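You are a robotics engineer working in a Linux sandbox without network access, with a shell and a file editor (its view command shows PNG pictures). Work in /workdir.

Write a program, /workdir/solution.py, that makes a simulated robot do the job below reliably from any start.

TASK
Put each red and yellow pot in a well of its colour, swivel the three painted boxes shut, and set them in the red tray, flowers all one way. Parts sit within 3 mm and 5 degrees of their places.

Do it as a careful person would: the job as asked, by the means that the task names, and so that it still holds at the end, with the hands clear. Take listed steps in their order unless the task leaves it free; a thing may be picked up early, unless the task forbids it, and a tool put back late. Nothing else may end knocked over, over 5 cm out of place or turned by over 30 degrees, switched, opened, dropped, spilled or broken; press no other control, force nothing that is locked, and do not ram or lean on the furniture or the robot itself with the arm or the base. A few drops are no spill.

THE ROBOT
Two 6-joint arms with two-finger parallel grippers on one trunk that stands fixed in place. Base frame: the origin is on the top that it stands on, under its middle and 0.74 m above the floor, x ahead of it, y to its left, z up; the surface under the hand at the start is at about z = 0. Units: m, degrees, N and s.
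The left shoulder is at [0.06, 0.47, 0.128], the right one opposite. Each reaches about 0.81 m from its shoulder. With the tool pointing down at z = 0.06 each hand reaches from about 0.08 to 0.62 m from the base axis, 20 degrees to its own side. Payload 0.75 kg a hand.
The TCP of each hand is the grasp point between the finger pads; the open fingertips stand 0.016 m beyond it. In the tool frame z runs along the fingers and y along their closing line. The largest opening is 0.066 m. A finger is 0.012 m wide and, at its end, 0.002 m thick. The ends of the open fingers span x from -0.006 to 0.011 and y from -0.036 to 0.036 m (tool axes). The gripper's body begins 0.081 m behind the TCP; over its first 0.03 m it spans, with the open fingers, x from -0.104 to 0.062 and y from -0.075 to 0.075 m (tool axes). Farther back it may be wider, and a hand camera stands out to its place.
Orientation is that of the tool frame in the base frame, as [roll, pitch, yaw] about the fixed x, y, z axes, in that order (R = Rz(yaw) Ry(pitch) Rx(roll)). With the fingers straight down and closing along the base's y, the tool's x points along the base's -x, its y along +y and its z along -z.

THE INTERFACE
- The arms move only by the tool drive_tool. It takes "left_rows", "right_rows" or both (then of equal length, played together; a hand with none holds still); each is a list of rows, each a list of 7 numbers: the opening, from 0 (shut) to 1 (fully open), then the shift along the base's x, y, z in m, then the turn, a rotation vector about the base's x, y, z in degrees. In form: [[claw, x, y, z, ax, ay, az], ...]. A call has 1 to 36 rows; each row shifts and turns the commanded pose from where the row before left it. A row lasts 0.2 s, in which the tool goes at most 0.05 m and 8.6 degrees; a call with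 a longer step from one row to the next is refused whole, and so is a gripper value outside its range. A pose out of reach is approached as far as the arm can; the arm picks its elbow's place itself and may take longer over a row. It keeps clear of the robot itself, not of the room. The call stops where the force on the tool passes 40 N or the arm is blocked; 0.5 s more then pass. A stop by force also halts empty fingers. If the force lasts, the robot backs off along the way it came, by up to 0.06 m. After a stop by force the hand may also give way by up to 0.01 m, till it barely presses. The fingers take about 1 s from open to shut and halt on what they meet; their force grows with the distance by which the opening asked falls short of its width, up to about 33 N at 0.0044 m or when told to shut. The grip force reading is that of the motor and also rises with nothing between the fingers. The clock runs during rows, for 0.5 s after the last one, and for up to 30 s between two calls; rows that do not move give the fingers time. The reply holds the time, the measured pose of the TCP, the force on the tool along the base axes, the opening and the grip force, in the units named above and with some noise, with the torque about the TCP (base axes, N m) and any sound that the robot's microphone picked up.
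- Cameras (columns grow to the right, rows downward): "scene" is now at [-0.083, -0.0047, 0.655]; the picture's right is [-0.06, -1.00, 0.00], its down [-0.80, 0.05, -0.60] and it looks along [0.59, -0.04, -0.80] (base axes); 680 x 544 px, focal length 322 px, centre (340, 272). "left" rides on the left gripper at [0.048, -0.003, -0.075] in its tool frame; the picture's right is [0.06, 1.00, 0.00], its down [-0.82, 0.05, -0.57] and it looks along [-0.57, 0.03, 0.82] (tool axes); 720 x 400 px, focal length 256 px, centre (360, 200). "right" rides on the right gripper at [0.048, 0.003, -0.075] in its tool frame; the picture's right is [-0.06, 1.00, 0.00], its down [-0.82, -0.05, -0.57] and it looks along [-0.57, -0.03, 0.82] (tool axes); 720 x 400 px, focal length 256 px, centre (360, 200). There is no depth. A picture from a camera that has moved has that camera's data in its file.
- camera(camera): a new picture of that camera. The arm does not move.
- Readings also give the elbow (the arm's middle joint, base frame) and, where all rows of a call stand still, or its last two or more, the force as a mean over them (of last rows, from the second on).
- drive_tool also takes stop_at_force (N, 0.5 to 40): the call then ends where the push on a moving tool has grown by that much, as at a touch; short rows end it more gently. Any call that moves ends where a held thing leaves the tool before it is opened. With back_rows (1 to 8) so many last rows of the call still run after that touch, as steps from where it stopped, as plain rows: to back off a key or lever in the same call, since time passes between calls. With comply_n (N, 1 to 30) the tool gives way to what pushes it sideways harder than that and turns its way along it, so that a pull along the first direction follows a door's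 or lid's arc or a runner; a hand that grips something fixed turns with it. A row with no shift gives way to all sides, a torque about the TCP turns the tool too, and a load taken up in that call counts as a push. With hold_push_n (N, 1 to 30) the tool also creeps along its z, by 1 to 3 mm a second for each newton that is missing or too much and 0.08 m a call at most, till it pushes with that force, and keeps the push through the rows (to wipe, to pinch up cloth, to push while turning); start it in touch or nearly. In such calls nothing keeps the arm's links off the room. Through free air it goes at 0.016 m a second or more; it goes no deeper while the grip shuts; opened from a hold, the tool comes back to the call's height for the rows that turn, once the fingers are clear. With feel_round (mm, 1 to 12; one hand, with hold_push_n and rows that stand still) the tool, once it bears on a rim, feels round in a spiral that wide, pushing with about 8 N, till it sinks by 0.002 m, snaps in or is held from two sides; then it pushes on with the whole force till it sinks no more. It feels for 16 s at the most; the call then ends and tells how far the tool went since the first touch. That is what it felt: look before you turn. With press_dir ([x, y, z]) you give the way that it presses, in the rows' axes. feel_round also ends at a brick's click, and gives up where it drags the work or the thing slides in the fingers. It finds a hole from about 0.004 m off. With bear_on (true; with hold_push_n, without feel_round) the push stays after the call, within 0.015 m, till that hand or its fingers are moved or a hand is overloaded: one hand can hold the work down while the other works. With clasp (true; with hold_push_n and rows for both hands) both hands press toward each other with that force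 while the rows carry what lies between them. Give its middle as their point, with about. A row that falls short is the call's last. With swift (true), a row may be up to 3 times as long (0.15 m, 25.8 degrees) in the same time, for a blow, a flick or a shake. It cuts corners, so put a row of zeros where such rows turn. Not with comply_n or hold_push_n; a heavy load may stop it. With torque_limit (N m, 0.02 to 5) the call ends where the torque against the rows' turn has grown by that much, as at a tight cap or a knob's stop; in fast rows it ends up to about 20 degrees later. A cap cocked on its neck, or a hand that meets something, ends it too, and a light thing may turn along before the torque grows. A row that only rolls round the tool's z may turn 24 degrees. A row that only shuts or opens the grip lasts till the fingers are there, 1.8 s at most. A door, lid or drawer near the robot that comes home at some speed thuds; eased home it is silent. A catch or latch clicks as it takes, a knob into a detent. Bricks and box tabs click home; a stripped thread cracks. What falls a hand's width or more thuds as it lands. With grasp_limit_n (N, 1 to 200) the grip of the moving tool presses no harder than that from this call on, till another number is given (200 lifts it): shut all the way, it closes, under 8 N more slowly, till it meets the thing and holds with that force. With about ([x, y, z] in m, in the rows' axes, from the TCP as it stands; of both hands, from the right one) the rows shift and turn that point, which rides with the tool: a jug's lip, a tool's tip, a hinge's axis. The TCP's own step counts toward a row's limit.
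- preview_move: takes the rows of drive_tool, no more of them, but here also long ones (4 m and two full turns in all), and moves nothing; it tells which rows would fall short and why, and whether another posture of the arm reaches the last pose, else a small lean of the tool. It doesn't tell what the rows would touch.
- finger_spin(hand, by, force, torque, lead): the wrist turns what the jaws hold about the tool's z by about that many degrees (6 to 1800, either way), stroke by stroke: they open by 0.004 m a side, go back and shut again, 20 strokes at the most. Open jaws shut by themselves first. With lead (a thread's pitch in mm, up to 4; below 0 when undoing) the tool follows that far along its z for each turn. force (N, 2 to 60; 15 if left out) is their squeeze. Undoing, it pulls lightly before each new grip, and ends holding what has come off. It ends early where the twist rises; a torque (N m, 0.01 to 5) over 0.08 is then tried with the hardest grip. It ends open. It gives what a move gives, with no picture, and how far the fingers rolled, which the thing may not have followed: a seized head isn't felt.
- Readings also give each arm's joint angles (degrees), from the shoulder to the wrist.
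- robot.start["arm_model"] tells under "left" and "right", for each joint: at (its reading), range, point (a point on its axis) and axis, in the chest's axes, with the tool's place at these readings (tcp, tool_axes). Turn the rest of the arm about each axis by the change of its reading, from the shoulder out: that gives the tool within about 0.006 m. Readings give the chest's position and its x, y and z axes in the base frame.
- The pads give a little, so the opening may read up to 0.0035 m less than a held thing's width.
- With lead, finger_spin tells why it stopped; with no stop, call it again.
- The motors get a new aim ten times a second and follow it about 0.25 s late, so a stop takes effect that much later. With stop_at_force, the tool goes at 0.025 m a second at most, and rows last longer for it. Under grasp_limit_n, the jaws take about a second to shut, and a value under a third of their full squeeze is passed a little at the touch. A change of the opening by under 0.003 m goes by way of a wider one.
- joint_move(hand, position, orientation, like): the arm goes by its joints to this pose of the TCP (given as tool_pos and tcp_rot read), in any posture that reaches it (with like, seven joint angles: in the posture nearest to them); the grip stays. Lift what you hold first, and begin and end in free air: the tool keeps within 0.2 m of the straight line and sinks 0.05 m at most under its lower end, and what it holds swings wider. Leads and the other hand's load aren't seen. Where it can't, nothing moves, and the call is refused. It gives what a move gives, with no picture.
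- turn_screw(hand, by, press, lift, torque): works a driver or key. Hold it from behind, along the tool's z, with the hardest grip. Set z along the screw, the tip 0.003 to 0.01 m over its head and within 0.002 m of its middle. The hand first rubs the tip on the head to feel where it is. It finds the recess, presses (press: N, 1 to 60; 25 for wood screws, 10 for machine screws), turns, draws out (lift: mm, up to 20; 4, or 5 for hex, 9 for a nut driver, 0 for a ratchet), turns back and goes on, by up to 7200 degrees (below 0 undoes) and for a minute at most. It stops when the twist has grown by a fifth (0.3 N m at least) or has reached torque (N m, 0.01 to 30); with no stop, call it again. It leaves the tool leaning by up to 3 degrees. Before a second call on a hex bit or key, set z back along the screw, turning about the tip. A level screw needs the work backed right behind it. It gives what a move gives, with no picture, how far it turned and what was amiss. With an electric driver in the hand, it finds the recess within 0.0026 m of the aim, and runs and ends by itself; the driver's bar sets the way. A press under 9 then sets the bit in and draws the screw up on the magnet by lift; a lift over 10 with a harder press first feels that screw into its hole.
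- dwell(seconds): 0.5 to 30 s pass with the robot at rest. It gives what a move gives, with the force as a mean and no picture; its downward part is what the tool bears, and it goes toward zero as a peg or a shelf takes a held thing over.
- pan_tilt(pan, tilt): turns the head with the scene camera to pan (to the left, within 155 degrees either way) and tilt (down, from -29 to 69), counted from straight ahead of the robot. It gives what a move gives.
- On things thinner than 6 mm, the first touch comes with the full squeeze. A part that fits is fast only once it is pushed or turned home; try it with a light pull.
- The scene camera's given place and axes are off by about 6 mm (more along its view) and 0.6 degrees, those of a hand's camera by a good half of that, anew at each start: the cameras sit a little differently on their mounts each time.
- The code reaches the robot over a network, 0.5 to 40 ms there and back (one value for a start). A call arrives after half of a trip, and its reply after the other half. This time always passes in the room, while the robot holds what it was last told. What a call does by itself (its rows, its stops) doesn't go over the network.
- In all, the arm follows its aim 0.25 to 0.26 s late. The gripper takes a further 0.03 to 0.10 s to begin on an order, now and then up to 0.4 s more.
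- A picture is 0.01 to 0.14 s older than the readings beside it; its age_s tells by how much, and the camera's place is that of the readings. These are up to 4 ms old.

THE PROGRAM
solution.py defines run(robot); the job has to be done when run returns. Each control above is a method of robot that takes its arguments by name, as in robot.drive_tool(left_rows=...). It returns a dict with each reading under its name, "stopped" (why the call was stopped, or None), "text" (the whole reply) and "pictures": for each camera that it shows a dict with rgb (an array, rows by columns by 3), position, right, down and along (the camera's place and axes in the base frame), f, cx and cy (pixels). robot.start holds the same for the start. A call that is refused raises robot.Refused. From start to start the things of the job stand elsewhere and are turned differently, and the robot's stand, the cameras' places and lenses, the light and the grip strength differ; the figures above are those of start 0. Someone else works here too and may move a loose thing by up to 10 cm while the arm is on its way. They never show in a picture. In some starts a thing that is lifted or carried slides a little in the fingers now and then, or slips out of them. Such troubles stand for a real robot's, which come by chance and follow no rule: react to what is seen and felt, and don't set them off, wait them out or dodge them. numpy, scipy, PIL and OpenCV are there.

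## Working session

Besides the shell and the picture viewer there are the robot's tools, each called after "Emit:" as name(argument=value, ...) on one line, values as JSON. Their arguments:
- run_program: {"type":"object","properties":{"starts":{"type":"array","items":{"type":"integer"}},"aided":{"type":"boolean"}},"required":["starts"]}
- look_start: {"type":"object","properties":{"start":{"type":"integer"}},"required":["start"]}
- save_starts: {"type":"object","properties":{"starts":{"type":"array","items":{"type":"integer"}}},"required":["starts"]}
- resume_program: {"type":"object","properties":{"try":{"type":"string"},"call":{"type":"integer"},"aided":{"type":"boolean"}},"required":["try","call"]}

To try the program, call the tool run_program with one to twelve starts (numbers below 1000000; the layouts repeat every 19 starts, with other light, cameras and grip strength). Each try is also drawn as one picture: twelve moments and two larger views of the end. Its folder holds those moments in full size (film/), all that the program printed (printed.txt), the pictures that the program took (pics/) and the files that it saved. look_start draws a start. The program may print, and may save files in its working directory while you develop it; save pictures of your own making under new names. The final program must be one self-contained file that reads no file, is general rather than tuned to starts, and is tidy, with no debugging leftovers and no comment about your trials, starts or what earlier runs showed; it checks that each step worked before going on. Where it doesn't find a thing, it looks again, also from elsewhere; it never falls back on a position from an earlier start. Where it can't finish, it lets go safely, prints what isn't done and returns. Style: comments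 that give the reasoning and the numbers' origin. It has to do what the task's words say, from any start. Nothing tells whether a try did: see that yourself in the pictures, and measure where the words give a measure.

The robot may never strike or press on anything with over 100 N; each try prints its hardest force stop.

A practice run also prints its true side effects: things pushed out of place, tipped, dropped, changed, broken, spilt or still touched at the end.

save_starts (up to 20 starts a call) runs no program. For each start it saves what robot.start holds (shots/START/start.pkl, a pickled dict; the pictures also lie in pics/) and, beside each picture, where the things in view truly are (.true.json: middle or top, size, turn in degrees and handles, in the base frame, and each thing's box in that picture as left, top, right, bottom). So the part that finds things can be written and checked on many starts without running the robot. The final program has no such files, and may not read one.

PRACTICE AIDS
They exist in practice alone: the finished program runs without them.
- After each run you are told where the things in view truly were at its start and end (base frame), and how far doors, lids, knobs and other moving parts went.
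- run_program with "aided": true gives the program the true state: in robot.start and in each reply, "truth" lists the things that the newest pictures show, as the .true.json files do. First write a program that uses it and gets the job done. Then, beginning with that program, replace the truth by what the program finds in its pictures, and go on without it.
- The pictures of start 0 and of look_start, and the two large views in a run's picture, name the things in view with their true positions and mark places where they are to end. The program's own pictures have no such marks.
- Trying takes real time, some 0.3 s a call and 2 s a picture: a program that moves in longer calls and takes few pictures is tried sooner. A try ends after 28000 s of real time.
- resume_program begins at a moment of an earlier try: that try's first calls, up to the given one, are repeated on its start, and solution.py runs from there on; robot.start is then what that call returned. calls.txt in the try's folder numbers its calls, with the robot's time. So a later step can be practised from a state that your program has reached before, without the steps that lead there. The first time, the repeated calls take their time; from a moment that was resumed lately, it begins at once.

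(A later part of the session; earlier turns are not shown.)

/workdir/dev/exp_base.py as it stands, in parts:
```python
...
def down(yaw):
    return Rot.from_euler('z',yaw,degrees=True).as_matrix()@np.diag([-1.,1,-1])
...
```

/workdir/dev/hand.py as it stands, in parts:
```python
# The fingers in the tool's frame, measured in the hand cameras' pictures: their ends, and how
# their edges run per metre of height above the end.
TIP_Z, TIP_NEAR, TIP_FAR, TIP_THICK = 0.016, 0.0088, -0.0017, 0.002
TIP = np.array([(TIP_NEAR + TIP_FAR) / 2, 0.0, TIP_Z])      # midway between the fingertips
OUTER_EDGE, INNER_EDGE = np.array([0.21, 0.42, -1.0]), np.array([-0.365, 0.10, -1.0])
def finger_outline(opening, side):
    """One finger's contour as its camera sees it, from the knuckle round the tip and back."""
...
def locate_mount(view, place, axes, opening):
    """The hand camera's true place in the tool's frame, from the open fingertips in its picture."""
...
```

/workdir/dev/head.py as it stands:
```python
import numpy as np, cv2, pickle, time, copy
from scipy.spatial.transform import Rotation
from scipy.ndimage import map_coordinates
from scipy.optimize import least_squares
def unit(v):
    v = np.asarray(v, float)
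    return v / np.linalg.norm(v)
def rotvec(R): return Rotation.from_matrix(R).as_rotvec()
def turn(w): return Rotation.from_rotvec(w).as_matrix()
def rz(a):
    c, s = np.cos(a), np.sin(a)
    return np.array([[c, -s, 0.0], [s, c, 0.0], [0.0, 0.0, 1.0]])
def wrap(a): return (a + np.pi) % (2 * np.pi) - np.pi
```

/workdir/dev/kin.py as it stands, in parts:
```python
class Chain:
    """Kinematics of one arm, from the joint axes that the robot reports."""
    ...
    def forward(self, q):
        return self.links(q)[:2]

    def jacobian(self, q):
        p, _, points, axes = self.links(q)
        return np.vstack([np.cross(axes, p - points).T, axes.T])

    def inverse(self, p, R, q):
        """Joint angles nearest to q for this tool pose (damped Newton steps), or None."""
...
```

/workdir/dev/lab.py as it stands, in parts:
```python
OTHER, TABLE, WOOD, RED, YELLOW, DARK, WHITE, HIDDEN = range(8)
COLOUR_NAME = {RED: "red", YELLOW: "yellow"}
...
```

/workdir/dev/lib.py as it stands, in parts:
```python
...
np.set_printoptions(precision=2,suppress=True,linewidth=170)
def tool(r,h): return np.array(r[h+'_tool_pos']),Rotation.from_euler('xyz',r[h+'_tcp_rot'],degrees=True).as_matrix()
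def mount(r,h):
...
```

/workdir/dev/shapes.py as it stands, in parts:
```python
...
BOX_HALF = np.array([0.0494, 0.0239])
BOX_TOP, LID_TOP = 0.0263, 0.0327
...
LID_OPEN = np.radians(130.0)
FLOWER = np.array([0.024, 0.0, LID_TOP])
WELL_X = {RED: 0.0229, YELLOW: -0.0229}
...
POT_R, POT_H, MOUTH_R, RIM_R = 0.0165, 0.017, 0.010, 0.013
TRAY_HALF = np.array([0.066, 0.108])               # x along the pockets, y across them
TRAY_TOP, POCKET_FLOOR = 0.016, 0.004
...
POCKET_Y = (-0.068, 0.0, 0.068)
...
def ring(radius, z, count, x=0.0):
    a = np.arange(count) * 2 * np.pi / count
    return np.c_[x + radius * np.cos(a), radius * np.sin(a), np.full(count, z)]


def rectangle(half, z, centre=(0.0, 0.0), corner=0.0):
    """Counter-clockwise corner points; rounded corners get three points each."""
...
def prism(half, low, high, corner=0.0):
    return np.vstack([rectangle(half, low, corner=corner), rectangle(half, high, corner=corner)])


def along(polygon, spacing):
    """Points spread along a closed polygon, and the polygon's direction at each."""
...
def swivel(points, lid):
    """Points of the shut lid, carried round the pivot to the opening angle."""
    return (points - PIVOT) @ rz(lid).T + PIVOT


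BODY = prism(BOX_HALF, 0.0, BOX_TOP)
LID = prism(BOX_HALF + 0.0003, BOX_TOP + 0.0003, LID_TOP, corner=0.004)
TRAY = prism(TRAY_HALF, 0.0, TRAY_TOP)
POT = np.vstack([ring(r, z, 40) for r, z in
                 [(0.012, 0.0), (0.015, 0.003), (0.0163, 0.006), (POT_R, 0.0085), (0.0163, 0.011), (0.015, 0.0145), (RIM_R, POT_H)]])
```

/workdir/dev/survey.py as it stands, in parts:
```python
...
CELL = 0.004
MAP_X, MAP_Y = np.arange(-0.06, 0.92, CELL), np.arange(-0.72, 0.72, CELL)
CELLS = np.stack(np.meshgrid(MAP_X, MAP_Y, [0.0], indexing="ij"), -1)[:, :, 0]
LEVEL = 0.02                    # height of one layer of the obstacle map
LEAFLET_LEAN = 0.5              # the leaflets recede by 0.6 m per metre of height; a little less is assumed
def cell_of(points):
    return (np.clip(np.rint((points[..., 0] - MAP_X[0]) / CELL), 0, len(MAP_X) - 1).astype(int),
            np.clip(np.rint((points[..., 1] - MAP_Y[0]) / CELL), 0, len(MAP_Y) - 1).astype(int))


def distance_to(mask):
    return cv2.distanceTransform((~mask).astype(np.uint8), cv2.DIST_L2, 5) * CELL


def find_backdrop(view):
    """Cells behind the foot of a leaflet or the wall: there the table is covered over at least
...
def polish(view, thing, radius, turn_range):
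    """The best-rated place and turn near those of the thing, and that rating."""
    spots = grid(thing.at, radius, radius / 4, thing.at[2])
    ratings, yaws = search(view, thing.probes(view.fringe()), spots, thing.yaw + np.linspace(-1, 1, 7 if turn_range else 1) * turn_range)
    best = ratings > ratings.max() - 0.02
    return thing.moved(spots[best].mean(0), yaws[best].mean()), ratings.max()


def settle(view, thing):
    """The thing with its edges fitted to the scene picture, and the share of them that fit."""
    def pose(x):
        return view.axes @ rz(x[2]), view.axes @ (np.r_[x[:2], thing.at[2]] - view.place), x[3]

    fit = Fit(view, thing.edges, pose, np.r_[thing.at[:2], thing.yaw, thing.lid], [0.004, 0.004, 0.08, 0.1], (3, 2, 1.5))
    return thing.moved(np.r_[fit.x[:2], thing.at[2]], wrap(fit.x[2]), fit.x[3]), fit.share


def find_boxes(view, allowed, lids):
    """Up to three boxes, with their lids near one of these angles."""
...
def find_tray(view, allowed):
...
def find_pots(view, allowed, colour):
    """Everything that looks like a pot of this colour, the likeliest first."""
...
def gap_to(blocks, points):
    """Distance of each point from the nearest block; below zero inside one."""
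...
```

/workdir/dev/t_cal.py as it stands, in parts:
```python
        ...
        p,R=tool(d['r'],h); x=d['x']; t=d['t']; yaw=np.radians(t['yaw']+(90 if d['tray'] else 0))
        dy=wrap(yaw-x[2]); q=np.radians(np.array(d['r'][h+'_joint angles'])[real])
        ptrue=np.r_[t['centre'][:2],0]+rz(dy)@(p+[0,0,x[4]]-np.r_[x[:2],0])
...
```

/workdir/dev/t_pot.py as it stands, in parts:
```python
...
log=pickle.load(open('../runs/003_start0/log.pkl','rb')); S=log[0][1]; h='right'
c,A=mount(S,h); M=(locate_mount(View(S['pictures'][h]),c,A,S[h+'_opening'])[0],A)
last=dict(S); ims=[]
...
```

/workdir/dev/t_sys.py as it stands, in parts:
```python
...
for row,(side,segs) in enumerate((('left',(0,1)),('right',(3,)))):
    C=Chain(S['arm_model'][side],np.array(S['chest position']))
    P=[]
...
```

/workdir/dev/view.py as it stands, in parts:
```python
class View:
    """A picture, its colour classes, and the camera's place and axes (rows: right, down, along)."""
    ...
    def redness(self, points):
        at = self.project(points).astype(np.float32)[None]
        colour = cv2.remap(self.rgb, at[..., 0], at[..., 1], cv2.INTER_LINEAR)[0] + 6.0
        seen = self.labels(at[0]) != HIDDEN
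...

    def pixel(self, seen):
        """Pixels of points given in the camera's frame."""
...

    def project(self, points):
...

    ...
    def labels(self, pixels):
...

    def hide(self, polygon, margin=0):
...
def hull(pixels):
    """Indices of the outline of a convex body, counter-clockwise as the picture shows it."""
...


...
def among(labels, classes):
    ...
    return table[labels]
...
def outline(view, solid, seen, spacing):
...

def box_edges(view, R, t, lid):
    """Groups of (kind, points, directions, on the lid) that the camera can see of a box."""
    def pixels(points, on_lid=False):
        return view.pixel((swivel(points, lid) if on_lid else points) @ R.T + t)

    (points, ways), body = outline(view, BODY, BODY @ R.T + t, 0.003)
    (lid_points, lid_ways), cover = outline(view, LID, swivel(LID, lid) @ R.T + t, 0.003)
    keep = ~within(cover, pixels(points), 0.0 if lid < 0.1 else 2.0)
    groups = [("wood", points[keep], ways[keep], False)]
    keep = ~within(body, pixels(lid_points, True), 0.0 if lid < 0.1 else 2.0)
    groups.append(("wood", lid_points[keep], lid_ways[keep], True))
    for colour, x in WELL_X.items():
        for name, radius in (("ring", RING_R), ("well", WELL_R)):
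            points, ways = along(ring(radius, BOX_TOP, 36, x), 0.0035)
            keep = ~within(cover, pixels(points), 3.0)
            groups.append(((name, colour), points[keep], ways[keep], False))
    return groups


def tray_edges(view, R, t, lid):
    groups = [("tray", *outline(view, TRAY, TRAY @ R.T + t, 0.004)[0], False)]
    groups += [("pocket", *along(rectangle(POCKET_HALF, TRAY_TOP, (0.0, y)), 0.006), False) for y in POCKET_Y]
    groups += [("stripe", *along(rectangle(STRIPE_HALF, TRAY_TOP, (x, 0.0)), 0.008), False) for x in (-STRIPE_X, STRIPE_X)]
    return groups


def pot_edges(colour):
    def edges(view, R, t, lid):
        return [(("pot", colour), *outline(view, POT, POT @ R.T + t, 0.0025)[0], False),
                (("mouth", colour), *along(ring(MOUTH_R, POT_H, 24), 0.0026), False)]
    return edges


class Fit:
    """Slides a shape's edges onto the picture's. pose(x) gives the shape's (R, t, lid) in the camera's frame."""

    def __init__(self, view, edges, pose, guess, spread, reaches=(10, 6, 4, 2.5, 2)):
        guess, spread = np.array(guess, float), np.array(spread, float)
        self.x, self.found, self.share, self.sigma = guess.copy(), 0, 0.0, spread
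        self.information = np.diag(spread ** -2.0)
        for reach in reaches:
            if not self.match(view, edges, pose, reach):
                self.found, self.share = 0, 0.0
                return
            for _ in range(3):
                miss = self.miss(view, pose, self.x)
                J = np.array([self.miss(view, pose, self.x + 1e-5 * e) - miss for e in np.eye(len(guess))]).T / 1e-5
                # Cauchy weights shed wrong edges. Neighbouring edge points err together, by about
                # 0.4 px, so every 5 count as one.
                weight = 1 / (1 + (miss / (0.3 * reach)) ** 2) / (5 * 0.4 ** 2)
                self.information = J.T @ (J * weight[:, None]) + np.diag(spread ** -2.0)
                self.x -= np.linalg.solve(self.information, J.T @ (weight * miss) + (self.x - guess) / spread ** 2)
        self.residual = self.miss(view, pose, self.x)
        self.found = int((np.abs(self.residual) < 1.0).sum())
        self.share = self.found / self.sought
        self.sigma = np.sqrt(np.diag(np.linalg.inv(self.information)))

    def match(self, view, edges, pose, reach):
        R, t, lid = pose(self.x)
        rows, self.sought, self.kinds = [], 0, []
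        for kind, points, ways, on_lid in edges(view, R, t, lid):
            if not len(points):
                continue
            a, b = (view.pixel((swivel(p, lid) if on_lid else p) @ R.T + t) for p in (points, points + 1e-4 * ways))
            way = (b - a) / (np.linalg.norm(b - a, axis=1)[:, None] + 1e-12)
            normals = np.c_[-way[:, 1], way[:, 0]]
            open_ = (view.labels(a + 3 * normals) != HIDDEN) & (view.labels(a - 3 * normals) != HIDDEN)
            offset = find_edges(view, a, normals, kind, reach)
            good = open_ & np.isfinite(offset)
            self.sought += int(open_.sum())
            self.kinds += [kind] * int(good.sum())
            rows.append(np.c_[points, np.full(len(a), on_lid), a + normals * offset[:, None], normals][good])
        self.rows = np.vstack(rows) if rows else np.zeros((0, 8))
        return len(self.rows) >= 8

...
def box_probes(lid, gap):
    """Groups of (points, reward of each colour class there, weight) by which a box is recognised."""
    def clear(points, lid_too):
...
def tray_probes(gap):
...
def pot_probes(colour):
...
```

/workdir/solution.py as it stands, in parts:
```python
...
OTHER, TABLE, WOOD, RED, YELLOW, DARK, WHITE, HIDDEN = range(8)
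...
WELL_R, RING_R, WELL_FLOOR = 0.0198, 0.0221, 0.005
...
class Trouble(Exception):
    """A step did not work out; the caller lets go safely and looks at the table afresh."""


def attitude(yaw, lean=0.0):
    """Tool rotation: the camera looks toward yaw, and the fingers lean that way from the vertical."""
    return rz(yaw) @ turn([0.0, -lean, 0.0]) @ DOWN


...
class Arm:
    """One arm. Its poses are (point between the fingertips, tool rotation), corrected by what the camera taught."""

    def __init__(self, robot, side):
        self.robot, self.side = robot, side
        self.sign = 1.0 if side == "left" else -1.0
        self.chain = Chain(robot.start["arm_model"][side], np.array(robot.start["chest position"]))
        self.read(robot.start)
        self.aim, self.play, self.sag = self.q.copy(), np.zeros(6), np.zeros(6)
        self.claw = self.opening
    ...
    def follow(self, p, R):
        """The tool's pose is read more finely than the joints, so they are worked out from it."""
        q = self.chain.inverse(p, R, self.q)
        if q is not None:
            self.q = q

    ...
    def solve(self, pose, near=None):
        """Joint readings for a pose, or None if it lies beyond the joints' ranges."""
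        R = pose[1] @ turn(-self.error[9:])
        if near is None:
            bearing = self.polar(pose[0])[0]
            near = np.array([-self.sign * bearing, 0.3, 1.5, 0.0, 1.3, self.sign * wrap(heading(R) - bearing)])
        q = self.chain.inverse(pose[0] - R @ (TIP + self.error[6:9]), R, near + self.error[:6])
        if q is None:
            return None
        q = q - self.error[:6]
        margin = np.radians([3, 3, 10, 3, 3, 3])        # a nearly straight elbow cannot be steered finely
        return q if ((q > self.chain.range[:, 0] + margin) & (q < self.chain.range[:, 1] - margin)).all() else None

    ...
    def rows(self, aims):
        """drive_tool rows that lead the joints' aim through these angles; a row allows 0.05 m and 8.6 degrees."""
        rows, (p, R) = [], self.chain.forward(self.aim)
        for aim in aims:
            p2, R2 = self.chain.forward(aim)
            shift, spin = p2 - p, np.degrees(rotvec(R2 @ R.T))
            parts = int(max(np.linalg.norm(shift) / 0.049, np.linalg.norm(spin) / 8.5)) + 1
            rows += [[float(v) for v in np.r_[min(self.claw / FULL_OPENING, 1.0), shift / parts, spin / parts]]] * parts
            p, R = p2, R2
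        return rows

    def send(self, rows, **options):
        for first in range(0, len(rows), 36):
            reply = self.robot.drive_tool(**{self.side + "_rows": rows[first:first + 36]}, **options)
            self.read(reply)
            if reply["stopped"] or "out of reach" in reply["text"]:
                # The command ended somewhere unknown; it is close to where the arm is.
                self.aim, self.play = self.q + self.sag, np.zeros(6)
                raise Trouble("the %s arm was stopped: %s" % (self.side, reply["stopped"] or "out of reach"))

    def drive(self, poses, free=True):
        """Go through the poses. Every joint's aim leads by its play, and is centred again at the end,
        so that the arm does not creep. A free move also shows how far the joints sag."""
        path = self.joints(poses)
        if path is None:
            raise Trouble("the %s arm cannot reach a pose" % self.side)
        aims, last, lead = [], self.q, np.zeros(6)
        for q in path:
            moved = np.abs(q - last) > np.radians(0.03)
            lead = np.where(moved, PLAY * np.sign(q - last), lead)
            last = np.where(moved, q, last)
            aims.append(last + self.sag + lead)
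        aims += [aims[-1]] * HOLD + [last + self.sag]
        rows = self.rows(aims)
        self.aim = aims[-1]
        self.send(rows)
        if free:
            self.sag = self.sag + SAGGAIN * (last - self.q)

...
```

```bash
cd /workdir/dev; cat > arm.py <<'EOF'
DOWN = np.diag([-1.0, 1.0, -1.0])       # the tool pointing down, its camera looking toward +x
UP = np.array([0.0, 0.0, 1.0])
FULL_OPENING = 0.066
HAND_LENGTH = 0.216                     # from the fingertips back to the wrist's centre, in the arm model
STRETCH = 0.606                         # from the shoulder to the wrist with the elbow straight, likewise

# A joint stays put until its aim is this far away (friction over stiffness, from small test moves).
PLAY = np.radians([0.28, 0.52, 0.45, 0.12, 0.12, 0.22])
# Spread of the hand's height and tilts about the calibrated arm model, from looks all over the table.
SCATTER = np.diag([0.0007, 0.006, 0.006]) ** 2


class Trouble(Exception):
    """A step did not work out; the caller lets go safely and looks at the table afresh."""


def attitude(yaw, lean=0.0):
    """Tool rotation: the camera looks toward yaw, and the fingers lean that way from the vertical."""
    return rz(yaw) @ turn([0.0, -lean, 0.0]) @ DOWN


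def heading(R):
    return np.arctan2(-R[0, 1], R[1, 1])


def raised(pose, by):
    return pose[0] + by * UP, pose[1]


class Arm:
    """One arm. Its poses are (point between the fingertips, tool rotation), corrected by what the camera taught."""

    def __init__(self, robot, side):
        self.robot, self.side = robot, side
        self.sign = 1.0 if side == "left" else -1.0
        self.chain = Chain(robot.start["arm_model"][side], np.array(robot.start["chest position"]))
        self.read(robot.start)
        self.claw = self.opening
        # The hand starts out commanded straight down, and hangs a little below that.
        p, R = self.chain.forward(self.q)
        self.aim = self.chain.inverse(p + 0.004 * UP, attitude(heading(R)) if R[2, 2] < -0.998 else R, self.q)
        self.sag = self.aim - self.q
        # Unknown errors of the readings: six joint zeros, then a shift and a turn in the tool's frame.
        # The task gives their effect: some millimetres and 2 to 6 degrees at the fingertips.
        self.error = np.zeros(12)
        self.doubt = np.diag(np.r_[np.radians([0.6, 0.6, 0.6, 2.5, 2.5, 3.0]), [0.002] * 3, [0.007] * 3] ** 2)
        view = View(robot.start["pictures"][side])
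        self.optics = view.axes @ R
        self.mount = locate_mount(view, R.T @ (view.place - p), self.optics, self.opening)[0]
        self.load, self.hold = None, None       # the thing held, and its (R, t) from the fingertips in the tool's axes
        self.parked = False

    def read(self, reply):
        """The tool's pose is read more finely than the joints, so they are worked out from it."""
        rough = np.radians(np.array(reply[self.side + "_joint angles"])[[0, 1, 3, 4, 5, 6]])
        R = Rotation.from_euler("xyz", reply[self.side + "_tcp_rot"], degrees=True).as_matrix()
        q = self.chain.inverse(np.array(reply[self.side + "_tool_pos"]), R, rough)
        self.q = rough if q is None else q
        self.opening = reply[self.side + "_opening"]

    def pose(self):
        p, R = self.chain.forward(self.q + self.error[:6])
        return p + R @ (TIP + self.error[6:9]), R @ turn(self.error[9:])

    def solve(self, pose, near=None):
        """Joint readings for a pose, or None if it lies beyond the joints' ranges."""
        R = pose[1] @ turn(-self.error[9:])
        if near is None:
            bearing = self.polar(pose[0])[0]
            near = np.array([-self.sign * bearing, 0.3, 1.5, 0.0, 1.3, self.sign * wrap(heading(R) - bearing)])
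        q = self.chain.inverse(pose[0] - R @ (TIP + self.error[6:9]), R, near + self.error[:6])
        if q is None:
            return None
        q = q - self.error[:6]
        margin = np.radians([3, 3, 7, 3, 3, 3])         # a nearly straight elbow cannot be steered finely
        return q if ((q > self.chain.range[:, 0] + margin) & (q < self.chain.range[:, 1] - margin)).all() else None

    def polar(self, point):
        d = point[..., :2] - self.chain.shoulder[:2]
        return np.arctan2(d[..., 1], d[..., 0]), np.linalg.norm(d, axis=-1)

    def stretch(self, tips, turns):
        return np.linalg.norm(tips - HAND_LENGTH * turns[..., 2] - self.chain.shoulder, axis=-1)

    def line(self, a, b, pace, bow=0.0):
        """Poses from a to b, one for each row, easing in and out. The way runs round the shoulder (drawn in
        by bow at its middle), and the wrist turns the way that its range allows."""
        ends = []
        for p, R in (a, b):
            bearing, radius = self.polar(p)
            yaw = bearing + wrap(heading(R) - bearing)
            ends.append(np.r_[bearing, radius, p[2], yaw, rotvec(rz(-yaw) @ R @ DOWN)])
        change = ends[1] - ends[0]
        length = np.linalg.norm([change[0] * max(ends[0][1], ends[1][1]), abs(change[1]) + np.pi * bow, change[2]])
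        count = int(np.ceil(1.3 * max(length / pace, np.linalg.norm(change[3:]) / 0.135, 0.01)))
        even, poses = np.arange(1, count + 1) / count, []
        for s in even - 0.28 * np.sin(2 * np.pi * even) / (2 * np.pi):
            bearing, radius, z, yaw, *tilt = ends[0] + s * change
            radius -= bow * np.sin(np.pi * s)
            flat = self.chain.shoulder[:2] + radius * np.array([np.cos(bearing), np.sin(bearing)])
            poses.append((np.r_[flat, z], rz(yaw) @ turn(tilt) @ DOWN))
        return poses

    def rows(self, aims):
        """drive_tool rows that lead the joints' aim through these angles; a row allows 0.05 m and 8.6 degrees."""
        rows, (p, R) = [], self.chain.forward(self.aim)
        for aim in aims:
            p2, R2 = self.chain.forward(aim)
            shift, spin = p2 - p, np.degrees(rotvec(R2 @ R.T))
            parts = int(max(np.linalg.norm(shift) / 0.049, np.linalg.norm(spin) / 8.5)) + 1
            rows += [[float(v) for v in np.r_[min(self.claw / FULL_OPENING, 1.0), shift / parts, spin / parts]]] * parts
            p, R = p2, R2
        self.aim = aims[-1]
        return rows

    def send(self, rows):
        self.parked = False
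        for first in range(0, len(rows), 36):
            reply = self.robot.drive_tool(**{self.side + "_rows": rows[first:first + 36]})
            self.read(reply)
            stop = reply["stopped"] or ("out of reach" if "out of reach" in reply["text"] else None)
            if stop:
                self.aim = self.q + self.sag        # the command ended somewhere unknown, close to where the arm is
                log("STOP", self.side, reply["text"][:400].replace("\n", " | "), self.opening)  # DEV
            if self.load and (stop or self.opening < 0.02):
                self.read(self.robot.dwell(seconds=1.0))        # time for empty fingers to shut
                if not self.holding():
                    name, self.load = self.load.name, None
                    raise Trouble("the %s slipped out of the %s hand" % (name, self.side))
            if stop:
                raise Trouble("the %s arm was stopped: %s" % (self.side, stop))

    def holding(self):
        """The pads give by up to 3.5 mm; a wider reading means that the thing sits askew."""
        return -0.006 < self.opening - self.load.width < 0.003

    def jaws(self, opening):
        self.claw = opening
        self.send(self.rows([self.aim]))

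    def drive(self, poses, free=True):
        """Go through the poses. Every joint's aim leads by its play, and is centred again at the end,
        so that the arm does not creep. A free move also shows how far the joints sag."""
        aims, q, last, lead = [], self.q, self.q, np.zeros(6)
        for pose in poses:
            q = self.solve(pose, q)
            if q is None:
                raise Trouble("the %s arm cannot reach a pose" % self.side)
            moved = np.abs(q - last) > np.radians(0.04)
            lead = np.where(moved, PLAY * np.sign(q - last), lead)
            last = np.where(moved, q, last)
            aims.append(last + self.sag + lead)
        far = np.abs(last - self.q).max() > 0.2
        self.send(self.rows(aims + [aims[-1], last + self.sag]))
        log("  drive %d" % len(poses), (self.pose()[0] - poses[-1][0]) * 1000, np.degrees(last - self.q), "sag", np.degrees(self.sag))  # DEV
        if free:
            # After a long way the miss is mostly a change of sag; after a short one it is mostly chance.
            self.sag = self.sag + (0.8 if far else 0.35) * np.clip(last - self.q, -0.03, 0.03)

    def go(self, pose, pace=0.02, free=True):
        self.drive(self.line(self.pose(), pose, pace), free)

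    def trim(self, pose, tolerance):
        """Bring the fingertips within the tolerance of a pose close by. The big joints jump by 2 mm
        once they move at all, so the last millimetres are made by tilting the wrist."""
        for _ in range(4):
            tip, R = self.pose()
            miss, twist = pose[0] - tip, wrap(heading(pose[1]) - heading(R))
            tilt = np.linalg.norm(rotvec(rz(twist) @ R @ pose[1].T))
            if abs(miss[2]) > 0.0022 or np.linalg.norm(miss[:2]) > 0.0035 or tilt > 0.025:
                self.go(pose, 0.008)
            elif max(np.linalg.norm(miss[:2]), abs(twist) * BOX_HALF[0]) > tolerance:
                lever = HAND_LENGTH * R[:, 2]
                swing = np.cross(lever, miss * [1, 1, 0]) / HAND_LENGTH ** 2
                self.drive([(tip + np.cross(swing, lever), rz(twist) @ turn(swing) @ R)])
            else:
                break

    def points(self):
        """The outside of the hand and of what it holds, from the fingertips in the tool's axes."""
        points = hand_points(max(self.opening, self.claw))
        if self.load:
            points = np.vstack([points, self.load.skin() @ self.hold[0].T + self.hold[1]])
        return points

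    def see(self):
        """A picture with the fingers and their load blanked out. It also shows how the load sits."""
        tip, R = self.pose()
        picture = self.robot.camera(camera=self.side)["pictures"][self.side]
        view = View(picture, tip + R @ (self.mount - TIP), self.optics @ R.T)
        dev_picture(self, view, picture)  # DEV
        for side in (-1, 1):
            view.hide(view.pixel((finger_outline(self.opening, side) - self.mount) @ self.optics.T), 4)
        if self.load:
            self.follow_load(view)
            for solid in self.load.solids():
                pixels = view.pixel((solid @ self.hold[0].T + self.hold[1] + TIP - self.mount) @ self.optics.T)
                view.hide(pixels[hull(pixels)], 3)
        return view

    def follow_load(self, view):
        """A held thing can slide along the pads and pivot between them, but hardly move otherwise."""
        def held(x):
            return turn(x[3:6]) @ self.hold[0], turn(x[3:6]) @ self.hold[1] + x[:3]

        def pose(x):
            R, t = held(x)
            return self.optics @ R, self.optics @ (t + TIP - self.mount), x[6]

        guess = np.r_[np.zeros(6), self.load.lid]
        spread = np.diag([0.004, 0.0008, 0.004, 0.06 if self.load.round else 0.012, 0.12, 0.01, 0.02]) ** 2
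        fit = max((Fit(view, self.load.edges, pose, guess, spread, reaches) for reaches in ((6, 4, 2.5, 2), (24, 16, 10, 6, 4, 2.5, 2))),
                  key=lambda fit: fit.found)
        dev_fit("hold " + self.load.name, view, self.load.edges, pose, fit, fit.x * [1000, 1000, 1000, 57.3, 57.3, 57.3, 57.3])  # DEV
        if fit.share > 0.4:
            self.hold, self.load.lid = held(fit.x), fit.x[6]

    def measure(self, view, thing, level):
        """The thing as this picture shows it near its expected place, or None. If it stands level, its size
        and slant in the picture also tell the hand's true height and tilt, which refines the arm's errors."""
        tip, R = self.pose()
        effect = np.c_[self.chain.jacobian(self.q + self.error[:6]), block_diag(R, R)][2:5]
        expected = effect @ self.doubt @ effect.T + SCATTER if level else np.diag([0.008, 0.12, 0.12]) ** 2

        def pose(x):
            correction = turn([x[5], x[6], 0.0])
            axes = view.axes @ correction.T
            place = tip + x[4] * UP + correction @ (view.place - tip)
            return axes @ rz(x[2]), axes @ (np.r_[x[:2], thing.at[2]] - place), x[3]

        spread = block_diag(np.diag([0.008, 0.008, 0.1, 0.06]) ** 2, expected)
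        fit = Fit(view, thing.edges, pose, np.r_[thing.at[:2], thing.yaw, thing.lid, 0, 0, 0], spread, (12, 8, 5, 3, 2))
        dev_fit(thing.name, view, thing.edges, pose, fit, np.r_[fit.x * [1000, 1000, 57.3, 57.3, 1000, 57.3, 57.3], fit.sigma[:3] * [1000, 1000, 57.3]])  # DEV
        if fit.share < thing.least_share or fit.found < 15:
            return None
        if level and not thing.round and fit.share > 0.65:
            gain = self.doubt @ effect.T @ np.linalg.inv(expected)
            self.error = self.error + gain @ fit.x[4:]
            self.doubt = self.doubt - gain @ (expected - fit.covariance[4:, 4:]) @ gain.T
            tip, R = self.pose()
            view.place, view.axes = tip + R @ (self.mount - TIP), self.optics @ R.T
        turned, at, lid = fit.pose
        seen = thing.moved(view.place + view.axes.T @ at, heading(view.axes.T @ turned), lid)
        seen.turn, seen.blur = view.axes.T @ turned, fit.sigma[:2].max()
        return seen
EOF
python3 - <<'EOF'
s=open('view.py').read()
a=s.index('class Fit'); b=s.index('    def match')
s=s[:a]+'''class Fit:
    """Slides a shape's edges onto the picture's. pose(x) gives the shape's (R, t, lid) in the camera's frame;
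    x is sought round the guess, with the spread as its covariance. share is the part of the edges that fit."""

    def __init__(self, view, edges, pose, guess, spread, reaches):
        self.x, self.found, self.share = np.array(guess, float), 0, 0.0
        self.covariance, self.sigma = spread, np.sqrt(np.diag(spread))
        prior = np.linalg.inv(spread)
        for reach in reaches:
            if not self.match(view, edges, pose, reach):
                return
            for _ in range(2):
                miss = self.miss(view, pose, self.x)
                J = np.array([self.miss(view, pose, self.x + 1e-5 * e) - miss for e in np.eye(len(guess))]).T / 1e-5
                # Cauchy weights shed wrong edges. Neighbouring edge points err together, by about
                # 0.4 px, so every 5 count as one.
                weight = 1 / (1 + (miss / (0.3 * reach)) ** 2) / (5 * 0.4 ** 2)
                self.covariance = np.linalg.inv(J.T @ (J * weight[:, None]) + prior)
                self.x -= self.covariance @ (J.T @ (weight * miss) + prior @ (self.x - guess))
        self.found = int((np.abs(self.miss(view, pose, self.x)) < 1.0).sum())
        self.share, self.sigma, self.pose = self.found / self.sought, np.sqrt(np.diag(self.covariance)), pose(self.x)

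'''+s[b:]
s=s.replace("rows, self.sought, self.kinds = [], 0, []","rows, self.sought = [], 0").replace("            self.kinds += [kind] * int(good.sum())\n","")
s=s.replace('''def box_edges(view, R, t, lid):
    """Groups of (kind, points, directions, on the lid) that the camera can see of a box."""''','''def box_edges(view, R, t, lid, sunk=0.0):
    """Groups of (kind, points, directions, on the lid) that the camera can see of a box, sunk so deep in a pocket."""''')
s=s.replace('''    (points, ways), body = outline(view, BODY, BODY @ R.T + t, 0.003)''','''    block = prism(BOX_HALF, sunk, BOX_TOP)
    (points, ways), body = outline(view, block, block @ R.T + t, 0.003)''')
a=s.index('def pot_edges'); b=s.index('class Fit')
s=s[:a]+'''def pot_edges(view, R, t, colour, in_well):
    groups = [(("mouth", colour), *along(ring(MOUTH_R, POT_H, 24), 0.0026), False)]
    if not in_well:
        groups.append((("pot", colour), *outline(view, POT, POT @ R.T + t, 0.0025)[0], False))
    return groups


'''+s[b:]
s=s.replace("def tray_edges(view, R, t, lid):","def tray_edges(view, R, t):")
open('view.py','w').write(s)
s=open('head.py').read()
s=s.replace("from scipy.optimize import least_squares","from scipy.optimize import least_squares\nfrom scipy.linalg import block_diag\nimport itertools, functools")
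open('head.py','w').write(s)
s=open('survey.py').read()
s=s.replace("[0.004, 0.004, 0.08, 0.1], (3, 2, 1.5))","np.diag([0.004, 0.004, 0.08, 0.1]) ** 2, (3, 2, 1.5, 1.5))")
s=s.replace("np.r_[thing.at[:2], thing.yaw, thing.lid], np.diag","np.r_[thing.at[:2], thing.yaw, thing.lid],\n              np.diag")
open('survey.py','w').write(s)
EOF
cat >> hand.py <<'EOF'


@functools.lru_cache(maxsize=64)
def finger_points(millimetres):
    points = []
    for h in (0.0, 0.006, 0.012, 0.02, 0.03, 0.045, 0.06, 0.08):
        near, far = TIP_NEAR - TIP[0] + OUTER_EDGE[0] * h, TIP_FAR - TIP[0] + INNER_EDGE[0] * h
        inner = millimetres / 2000
        outer = inner + TIP_THICK + min(OUTER_EDGE[1] * h, 0.024)       # the flare ends at the knuckle
        points += [(x, side * y, -h) for side in (-1, 1)
                   for x, y in ((near, outer), (0.0, outer), (far, outer), (near, inner), (far, inner))]
    return np.array(points)


# The gripper's body within the spans that the task gives, split up as the other hand's camera shows
# it: the rail, the camera, the bracket opposite the camera, and the wrist.
HAND_BODY = np.vstack([along(rectangle(np.array(half), -h, (x, 0.0)), 0.028)[0] for half, h, x in [
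    ((0.035, 0.078), 0.095, 0.0), ((0.035, 0.078), 0.125, 0.0), ((0.018, 0.025), 0.082, 0.044),
    ((0.04, 0.04), 0.097, -0.068), ((0.05, 0.045), 0.135, -0.09), ((0.045, 0.045), 0.19, 0.0), ((0.045, 0.045), 0.25, 0.0)]])


def hand_points(opening):
    """Points on the outside of a hand, from its fingertips in the tool's axes."""
    return np.vstack([finger_points(int(round(opening * 1000))), HAND_BODY])
EOF
cat > things.py <<'EOF'
class Thing:
    """A part of the job: the middle of its foot, its turn about the vertical and, for a box, its lid's angle."""
    round = False

    def __init__(self, at, yaw=0.0, lid=0.0):
        self.at, self.yaw, self.lid = np.array(at, float), yaw, lid

    def world(self, points):
        return points @ rz(self.yaw).T + self.at

    def local(self, points):
        return (points - self.at) @ rz(self.yaw)

    def moved(self, at, yaw=None, lid=None):
        other = copy.copy(self)
        Thing.__init__(other, at, self.yaw if yaw is None else yaw, self.lid if lid is None else lid)
        return other

    def following(self, before, after):
        """This thing as it would stand if it went along with another, from before to after."""
        return self.moved(after.world(before.local(self.at)), self.yaw + after.yaw - before.yaw)

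    def apart(self, other):
        return np.linalg.norm(self.at[:2] - other.at[:2])

    def facing(self, view):
        return self

    def hide_in(self, view, margin):
        for solid in self.solids():
            seen = (self.world(solid) - view.place) @ view.axes.T
            if seen[:, 2].min() > 0.02:
                pixels = view.pixel(seen)
                view.hide(pixels[hull(pixels)], margin)


class Box(Thing):
    name, width, least_share = "box", 2 * BOX_HALF[1], 0.5

    def __init__(self, at, yaw=0.0, lid=0.0):
        super().__init__(at, yaw, lid)
        self.filled = {RED: False, YELLOW: False}       # these three are set only by a close look
        self.shut = False
        self.seated = False
        self.pocket = None                              # the pocket that it is in or over
        self.on_tray = False

    def probes(self, gap):
        return box_probes(self.lid, gap)

    def edges(self, view, R, t, lid):
        return box_edges(view, R, t, lid, 0.0 if self.pocket is None else TRAY_TOP - POCKET_FLOOR)

    def solids(self):
        return [BODY, swivel(LID, self.lid)]

    def skin(self):
        """Points round its underside."""
        return np.vstack([along(rectangle(BOX_HALF, 0.0), 0.016)[0], rectangle(BOX_HALF, 0.0),
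                          swivel(np.vstack([along(rectangle(BOX_HALF, BOX_TOP), 0.016)[0], rectangle(BOX_HALF, BOX_TOP)]), self.lid)])

    def blocks(self):
        """What the hands must keep clear of: (middle, yaw, half sizes, rounding, top)."""
        return [(self.at, self.yaw, BOX_HALF, 0.0, self.at[2] + BOX_TOP),
                (self.world(swivel(np.zeros(3), self.lid)), self.yaw + self.lid, BOX_HALF, 0.0, self.at[2] + LID_TOP)]

    def facing(self, view):
        """A shut box has the same outline both ways round; the flower tells which is right."""
        petals = ring(0.008, 0.0, 16) + FLOWER
        if self.lid < 0.15 and view.redness(self.world(petals * [-1, 1, 1])) > view.redness(self.world(petals)) + 0.05:
            return self.moved(self.at, wrap(self.yaw + np.pi))
        return self

    def well(self, colour, z):
        return self.world(np.array([WELL_X[colour], 0.0, z]))


class Tray(Thing):
    name, least_share = "tray", 0.45

    def probes(self, gap):
        return tray_probes(gap)

    def edges(self, view, R, t, lid):
        return tray_edges(view, R, t)

    def solids(self):
        return [TRAY]

    def blocks(self):
        return [(self.at, self.yaw, TRAY_HALF, 0.0, TRAY_TOP)]

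    def pocket(self, index):
        return self.world(np.array([0.0, POCKET_Y[index], POCKET_FLOOR]))


class Pot(Thing):
    round, width, least_share = True, 2 * POT_R, 0.6

    def __init__(self, at, colour, in_well=False):
        super().__init__(at)
        self.colour, self.in_well, self.name = colour, in_well, COLOUR_NAME[colour] + " pot"

    def probes(self, gap):
        return pot_probes(self.colour)

    def edges(self, view, R, t, lid):
        return pot_edges(view, R, t, self.colour, self.in_well)

    def solids(self):
        return [POT]

    def skin(self):
        return ring(POT_R, 0.0, 10)

    def blocks(self):
        return [(self.at, 0.0, np.zeros(2), POT_R, self.at[2] + POT_H)]
EOF
cat > table.py <<'EOF'
def robot_blocks():
    """The head's pole with its foot, and each arm's turret with its plate, as the cameras show them."""
    def post(x, y, radius, top):
        return np.array([x, y, 0.0]), 0.0, np.zeros(2), radius, top

    return [post(0, 0, 0.052, 0.06), post(0, 0, 0.035, 1.0)] + [
        post(0.06, y, radius, top) for y in (-0.47, 0.47) for radius, top in ((0.115, 0.016), (0.085, 0.19))]


class Table:
    """Where the things of the job stand, and how much room the others leave, as the scene camera last saw it."""

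    def __init__(self):
        self.boxes, self.pots, self.tray = [], [], None
        self.unseen = []            # boxes that are known but were not found this time
        self.doubtful = []          # blobs that may be partly hidden pots
        self.spotted = []           # pots that a hand's camera found and the scene camera may not see
        self.decoys = []            # places where a close look showed that a blob is no pot
        self.clear = np.ones((1, len(MAP_X), len(MAP_Y)), np.float32)

    def things(self):
        return self.boxes + self.pots + ([self.tray] if self.tray else [])

    def wanted(self, colour):
        return 3 - sum(box.filled[colour] for box in self.boxes + self.unseen)

    def survey(self, view):
        backdrop = find_backdrop(view)
        self.allowed = (distance_to(backdrop) > 0.012) & (gap_to(robot_blocks(), CELLS) > 0.005)
        self.survey_boxes(view)
        for box in self.boxes:
            box.hide_in(view, 1)
        self.tray = find_tray(view, self.allowed)
        for box in self.boxes:
            self.relate(box)
        if self.tray:
            self.tray.hide_in(view, 1)
        self.survey_pots(view)
        for thing in self.things():
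            thing.hide_in(view, 3)
        self.map_clutter(view, backdrop)

    def survey_boxes(self, view):
        known = self.boxes + self.unseen
        found = find_boxes(view, self.allowed, {round(max(box.lid, 0.0) * 5) / 5 for box in known} or {LID_OPEN})
        if len(found) < 3 or min(box.rating for box in found) < 0.82:
            found = find_boxes(view, self.allowed, np.radians([0, 12, 25, 40, 55, 70, 85, 100, 115, 130]))
        # What close looks have shown of a box goes over to the one found that has changed least from it.
        slots = known + [None] * (3 - len(known))
        order = min(itertools.permutations(slots), key=lambda order: sum(
            0.2 if old is None else box.apart(old) + 0.05 * abs(box.lid - old.lid) for box, old in zip(found, order)))
        for box, old in zip(found, order):
            if old:
                box.filled, box.shut = old.filled, old.shut and box.lid < 0.15
                box.seated = old.seated and box.shut
                if box.shut:
                    box.lid = 0.0
        self.boxes, self.unseen = found, [old for old in order[len(found):] if old]

    def relate(self, box):
        """Whether a box is in a pocket, or lies on the tray otherwise."""
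        if self.tray:
            box.on_tray = gap_to(self.tray.blocks(), box.world(prism(BOX_HALF, 0.0, 0.0))).min() < -0.008
            for index in range(3):
                if np.linalg.norm((self.tray.pocket(index) - box.at)[:2]) < 0.012 and abs(np.sin(box.yaw - self.tray.yaw)) < 0.15:
                    box.pocket = index
        if box.on_tray:
            box.at[2] = POCKET_FLOOR if box.pocket is not None else TRAY_TOP - 0.004
        box.seated = box.seated and box.pocket is not None

    def survey_pots(self, view):
        self.pots, self.doubtful = [], []
        self.spotted = [pot for pot in self.spotted
                        if (view.labels(view.project(pot.world(ring(0.008, POT_H / 2, 8)))) == TABLE).mean() < 0.7]
        for colour in WELL_X:
            blobs = [pot for pot in find_pots(view, self.allowed, colour) if all(pot.apart(d) > 0.02 for d in self.decoys)]
            # The brass nut and the red bead are the nearest look-alikes; their edges fit far worse.
            sure = [pot for pot in blobs if pot.rating > 0.75 and pot.share > 0.68]
            sure += [pot for pot in self.spotted if pot.colour == colour and all(pot.apart(other) > 0.025 for other in sure)]
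            self.pots += sure
            self.doubtful += [pot for pot in blobs if all(pot.apart(other) > 0.025 for other in sure)]

    def map_clutter(self, view, backdrop):
        """For each layer, the distance to whatever else hides the table. Such a thing may stand as tall as the
        picture allows, except that the leaflets lean back. Dark pixels are the robot itself or shadows."""
        def strange(z):
            return among(view.labels(view.project(CELLS + z * UP)), (OTHER, WOOD, RED, YELLOW, WHITE))

        cloth = np.argwhere(view.labels(view.project(CELLS)) == TABLE)[:, ::-1].astype(np.int32)
        on_table = cv2.fillConvexPoly(np.zeros(backdrop.shape, np.uint8), cv2.convexHull(cloth), 1) > 0
        solid = strange(0.0) & on_table & ~backdrop & (CELLS[..., 0] > 0.0) & (gap_to(robot_blocks(), CELLS) > 0.02)
        solid = cv2.morphologyEx(solid.astype(np.uint8), cv2.MORPH_OPEN, np.ones((3, 3), np.uint8)) > 0
        behind_foot = np.cumsum(backdrop, 0) * CELL
        layers = []
        for z in np.arange(0, 0.3, LEVEL):
            solid &= strange(z)
            layers.append(distance_to(solid | (backdrop & (behind_foot > LEAFLET_LEAN * z))))
        self.clear = np.minimum(np.array(layers + [np.ones_like(layers[0])]), 1.0)

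    def blocks(self, without=()):
        return robot_blocks() + [block for thing in self.things() if thing not in without for block in thing.blocks()]

    def room(self, points, blocks):
        """Distance of each point from the nearest obstacle."""
        layer = np.clip(points[..., 2] / LEVEL, 0, len(self.clear) - 1).astype(int)
        return np.minimum(self.clear[(layer,) + cell_of(points)], gap_to(blocks, points))
EOF
```

```text
(no output)
```

```bash
cd /workdir/dev; cat > plan.py <<'EOF'
HOVER = 0.06            # the first look is from this far above a grip, where a whole box is in view
SHUT = np.radians(2.0)  # a lid counts as shut within this; the task allows 5 degrees
YAWS = np.radians(np.arange(0, 360, 15))
# Where the closed fingers bear on an opened lid: 75 mm from the pivot, at the lid's middle height.
PUSH = np.array([0.030, BOX_HALF[1] + 0.007, 0.030])


class Grip:
    """How a hand takes a thing: the point that its axis passes through, its yaw from the thing's, its lean,
    and its opening on the way down. Grips of one family carry the thing alike."""

    def __init__(self, point, yaw, lean, opening, cost, family):
        self.point, self.yaw, self.lean, self.opening = np.array(point), yaw, np.radians(lean), opening
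        self.cost, self.family = cost + 0.012 * abs(lean), family

    def pose(self, thing):
        R = attitude(thing.yaw + self.yaw, self.lean)
        return thing.world(self.point) + 0.0035 * R[:, 2], R        # the pads reach past the point


# A pot is held round its belly, from any side. A box is held across its width, above the tray's rim
# and best a little toward the camera, which then sees the near end and the tray beyond it.
POT_GRIPS = [Grip((0, 0, POT_H / 2), yaw, lean, opening, cost, lean)
             for yaw in YAWS for lean in (0, 12, 24, 34) for opening, cost in ((0.048, 0.0), (0.041, 0.25))]
BOX_GRIPS = [Grip((x * np.cos(yaw), 0, z), yaw, lean, opening, a + b + c, (yaw, lean))
             for yaw in (0.0, np.pi) for lean in (0, 10, -10, 20, -20, 32, -32)
             for x, a in ((-0.014, 0.0), (0.0, 0.1), (0.014, 0.15), (-0.028, 0.3))
             for z, b in ((0.0175, 0.0), (0.0235, 0.3)) for opening, c in ((0.063, 0.0), (0.056, 0.2))]


class Move:
    """An arm takes a thing to a target, which may be given relative to an anchor: a box or the tray."""

    def __init__(self, merit, arm, thing, grip, target, anchor):
        self.merit, self.arm, self.thing, self.grip, self.target, self.anchor = merit, arm, thing, grip, target, anchor


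def push_path(box, yaw, lean):
    """Poses of the closed fingers, from beside the lid round its arc. The box turns along by
    up to a tenth of the way, so the arc goes on a little beyond shut."""
    R = attitude(yaw, lean)
    angles = np.linspace(box.lid, -0.06 - 0.05 * box.lid, 4 + int(box.lid / 0.11))
    points = [swivel(PUSH + [0, 0.012, 0], box.lid)] + [swivel(PUSH, angle) for angle in angles]
    return [(box.world(point) + 0.008 * R[:, 2], R) for point in points]


def sweep(lid):
    """Points that a lid and the fingers behind it pass through in shutting."""
    rim = np.array([[0.052, y, BOX_TOP + 0.003] for y in (-0.025, 0.0, 0.025)] + [[0.0, 0.025, BOX_TOP + 0.003], [0.03, 0.05, BOX_TOP + 0.003]])
    return np.vstack([swivel(rim, angle) for angle in np.linspace(-0.15, lid, 3 + int(max(lid, 0) / 0.2))])


class Planner:
    """Chooses the hand, grip and places that leave the most room."""

    def __init__(self, table, arms):
        self.table, self.arms = table, arms
        self.snags = []         # (arm, pose) where a step failed; a new try keeps away from them

    def merits(self, arm, poses, openings, blocks):
        """1 for a pose with room and reach to spare, less for tight ones, minus infinity for impossible ones."""
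        tips, turns = np.array([p for p, _ in poses]), np.array([R for _, R in poses])
        yaws = np.arctan2(-turns[:, 0, 1], turns[:, 1, 1])
        twist = np.abs(wrap(yaws - arm.polar(tips)[0]))
        stretch = arm.stretch(tips + HOVER * UP, turns)
        # The scene camera misplaces things by up to 15 mm; the hand must still reach them then.
        possible = (stretch < STRETCH - 0.018) & (twist < 2.75)
        room = np.zeros(len(poses))
        if possible.any():
            hands = np.array([hand_points(opening) for opening in np.broadcast_to(openings, len(poses))[possible]])
            room[possible] = self.table.room(tips[possible, None] + hands @ turns[possible].transpose(0, 2, 1), blocks).min(1)
        merit = np.minimum(room / 0.014, 1.0) - 8 * np.maximum(stretch - 0.55, 0) - 0.04 * twist
        for other, (tip, R) in self.snags:
            if other is arm:
                merit -= 0.4 * ((np.linalg.norm(tips - tip, axis=1) < 0.04) & (np.abs(wrap(yaws - heading(R))) < 0.4))
        return np.where(room > 0.003, merit, -np.inf)

    @staticmethod
    def first_reachable(arm, merits, poses):
        for k in np.argsort(-merits)[:6]:
            if merits[k] > -np.inf and all(arm.solve(raised(poses[k], by)) is not None for by in (0.0, HOVER)):
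                return k
        return None

    def grips(self, arm, thing):
        """The best grip of each family, with its merit."""
        grips = POT_GRIPS if thing.round else BOX_GRIPS
        poses = [grip.pose(thing) for grip in grips]
        merits = self.merits(arm, poses, [grip.opening for grip in grips], self.table.blocks([thing, self.table.tray] if thing.on_tray else [thing]))
        merits -= [grip.cost for grip in grips]
        best = []
        for family in dict.fromkeys(grip.family for grip in grips):
            k = self.first_reachable(arm, np.where([grip.family == family for grip in grips], merits, -np.inf), poses)
            if k is not None:
                best.append((merits[k], grips[k]))
        return best

    def move(self, arm, thing, grips, targets, anchor=None):
        """The best move to one of the targets, given as (cost, the thing as it shall stand), or None."""
        blocks = self.table.blocks([thing, anchor]) + (anchor.blocks()[1:] if anchor else [])
        best = None
        for merit, grip in sorted(grips, key=lambda pair: -pair[0]) if targets else []:
            if best and best.merit >= merit + 1:
                break
            poses = [grip.pose(target) for _, target in targets]
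            merits = merit + self.merits(arm, poses, thing.width + 0.007, blocks) - [cost for cost, _ in targets]
            k = self.first_reachable(arm, merits, poses)
            if k is not None and (best is None or merits[k] > best.merit):
                best = Move(merits[k], arm, thing, grip, targets[k][1], anchor)
        return best

    def into_well(self, arm, pot, grips, box):
        """The fingertips end on the box's top, with the pot's foot 4 mm down the well. The camera sees
        the box best along its length."""
        mouth = box.well(pot.colour, BOX_TOP - 0.004)
        moves = [self.move(arm, pot, [(merit, grip)], [(0.15 * abs(np.sin(yaw - box.yaw)), pot.moved(mouth, yaw - grip.yaw))
                                                       for yaw in box.yaw + YAWS], box) for merit, grip in grips]
        return best_of(moves)

    def into_pocket(self, arm, box, grips):
        """The middle pocket comes first, as on the leaflet; the first box sets the flowers' direction."""
        tray, placed = self.table.tray, [other for other in self.table.boxes if other is not box and other.pocket is not None]
        yaws = [yaw for yaw in (tray.yaw, tray.yaw + np.pi) if all(np.cos(yaw - other.yaw) > 0 for other in placed if other.seated)]
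        free = [index for index in range(3) if all(other.pocket != index for other in placed)]
        targets = [(0.0 if index == 1 else 0.3, box.moved(tray.pocket(index), yaw)) for index in free for yaw in yaws]
        return self.move(arm, box, grips, targets, tray)

    def free_places(self, thing, arms, near=None):
        """Free places for a thing within easy reach of these arms, as targets, the best first."""
        blocks = self.table.blocks([thing])
        low, high = (self.table.room(CELLS + z * UP, blocks) for z in (0.0, BOX_TOP + 0.003))
        spots = CELLS[::4, ::4].reshape(-1, 3)
        reach = np.array([arm.polar(spots)[1] for arm in arms])
        good = (reach.max(0) < 0.565) & (reach.min(0) > 0.2) & (spots[:, 0] > 0.07) & (np.abs(spots[:, 1] - 0.08) < 0.38)
        spots, reach = spots[good], reach.max(0)[good]
        near = thing.at if near is None else near
        yaws = [0.0] if thing.round else thing.yaw + YAWS
        costs = []
        for yaw in yaws:
            room = low[cell_of(spots[:, None] + thing.skin() @ rz(yaw).T)].min(1)
            if thing.lid > 0.2:
                room = np.minimum(room, 0.012 + high[cell_of(spots[:, None] + sweep(thing.lid) @ rz(yaw).T)].min(1)
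                                  + 1.0 * (not thing.filled[RED] or not thing.filled[YELLOW]))
            costs.append(np.where(room > 0.018, 25 * np.maximum(0.05 - room, 0) + np.linalg.norm(spots - near, axis=1)
                                  + 6 * np.maximum(reach - 0.51, 0) + 0.05 * abs(wrap(yaw - thing.yaw)), np.inf))
        costs, places = np.array(costs), []
        while len(places) < 40 and costs.min() < np.inf:
            row, k = np.unravel_index(costs.argmin(), costs.shape)
            places.append((costs[row, k], thing.moved(spots[k], yaws[row])))
            alike = np.abs(wrap(np.array(yaws) - yaws[row])) < 0.3
            costs[np.ix_(alike, np.linalg.norm(spots - spots[k], axis=1) < 0.025)] = np.inf
        return places

    def aside(self, thing, usable=lambda arm, place: True):
        """A move to a free place that passes the test for some arm: the same one or, failing that, the other."""
        grips = {arm: self.grips(arm, thing) for arm in self.arms}
        for hand_over in (False, True):
            moves = []
            for arm in (arm for arm in self.arms if grips[arm]):
                taker = self.arms[1 - self.arms.index(arm)] if hand_over else arm
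                if not usable(taker, None):
                    continue
                for cost, place in self.free_places(thing, {arm, taker}):
                    turns = [(cost, place.moved(place.at, yaw)) for yaw in YAWS] if thing.round else [(cost, place)]
                    move = self.move(arm, thing, grips[arm], turns)
                    if move and self.supposing(thing, place, lambda: usable(taker, place)):
                        moves.append(move)
                        if sum(other.arm is arm for other in moves) >= 3:
                            break
            if moves:
                return best_of(moves)
        return None

    def supposing(self, thing, place, question):
        """The answer to a question if the thing stood at that place."""
        things = self.table.pots if thing.round else self.table.boxes
        index = things.index(thing)
        things[index], place.pocket, place.on_tray = place, None, False
        try:
            return question()
        finally:
            things[index] = thing

    def push(self, arm, box):
        """The best (merit, arm, yaw, lean) to push a lid shut with, or None."""
        blocks = self.table.blocks([box])
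        if self.table.room(box.world(sweep(box.lid)), blocks).min() < 0.008:
            return None
        bearing, options = arm.polar(box.at)[0], []
        for yaw, lean in itertools.product(bearing + np.radians([0, 45, -45, 90, -90, 135, -135]), np.radians([0, 15, 30])):
            path = push_path(box, yaw, lean)
            poses = path[:1] + path[1::2] + path[-1:]
            options.append((self.merits(arm, poses, 0.0, blocks).min() - 0.6 * lean, arm, yaw, lean, poses))
        for merit, arm, yaw, lean, poses in sorted(options, key=lambda option: -option[0])[:4]:
            if merit > -np.inf and all(arm.solve(pose) is not None for pose in poses):
                return merit, arm, yaw, lean
        return None


def best_of(moves):
    return max(filter(None, moves), key=lambda move: move.merit, default=None)
EOF
sed -i 's/^    round = False$/    round, on_tray = False, False/' things.py
cat > work.py <<'EOF'
CARRY = POCKET_FLOOR + LID_TOP + 0.011      # a load travels just high enough to clear any part of the job


class Hands:
    """The single steps, each guided and checked by the hand's camera."""

    def __init__(self, robot):
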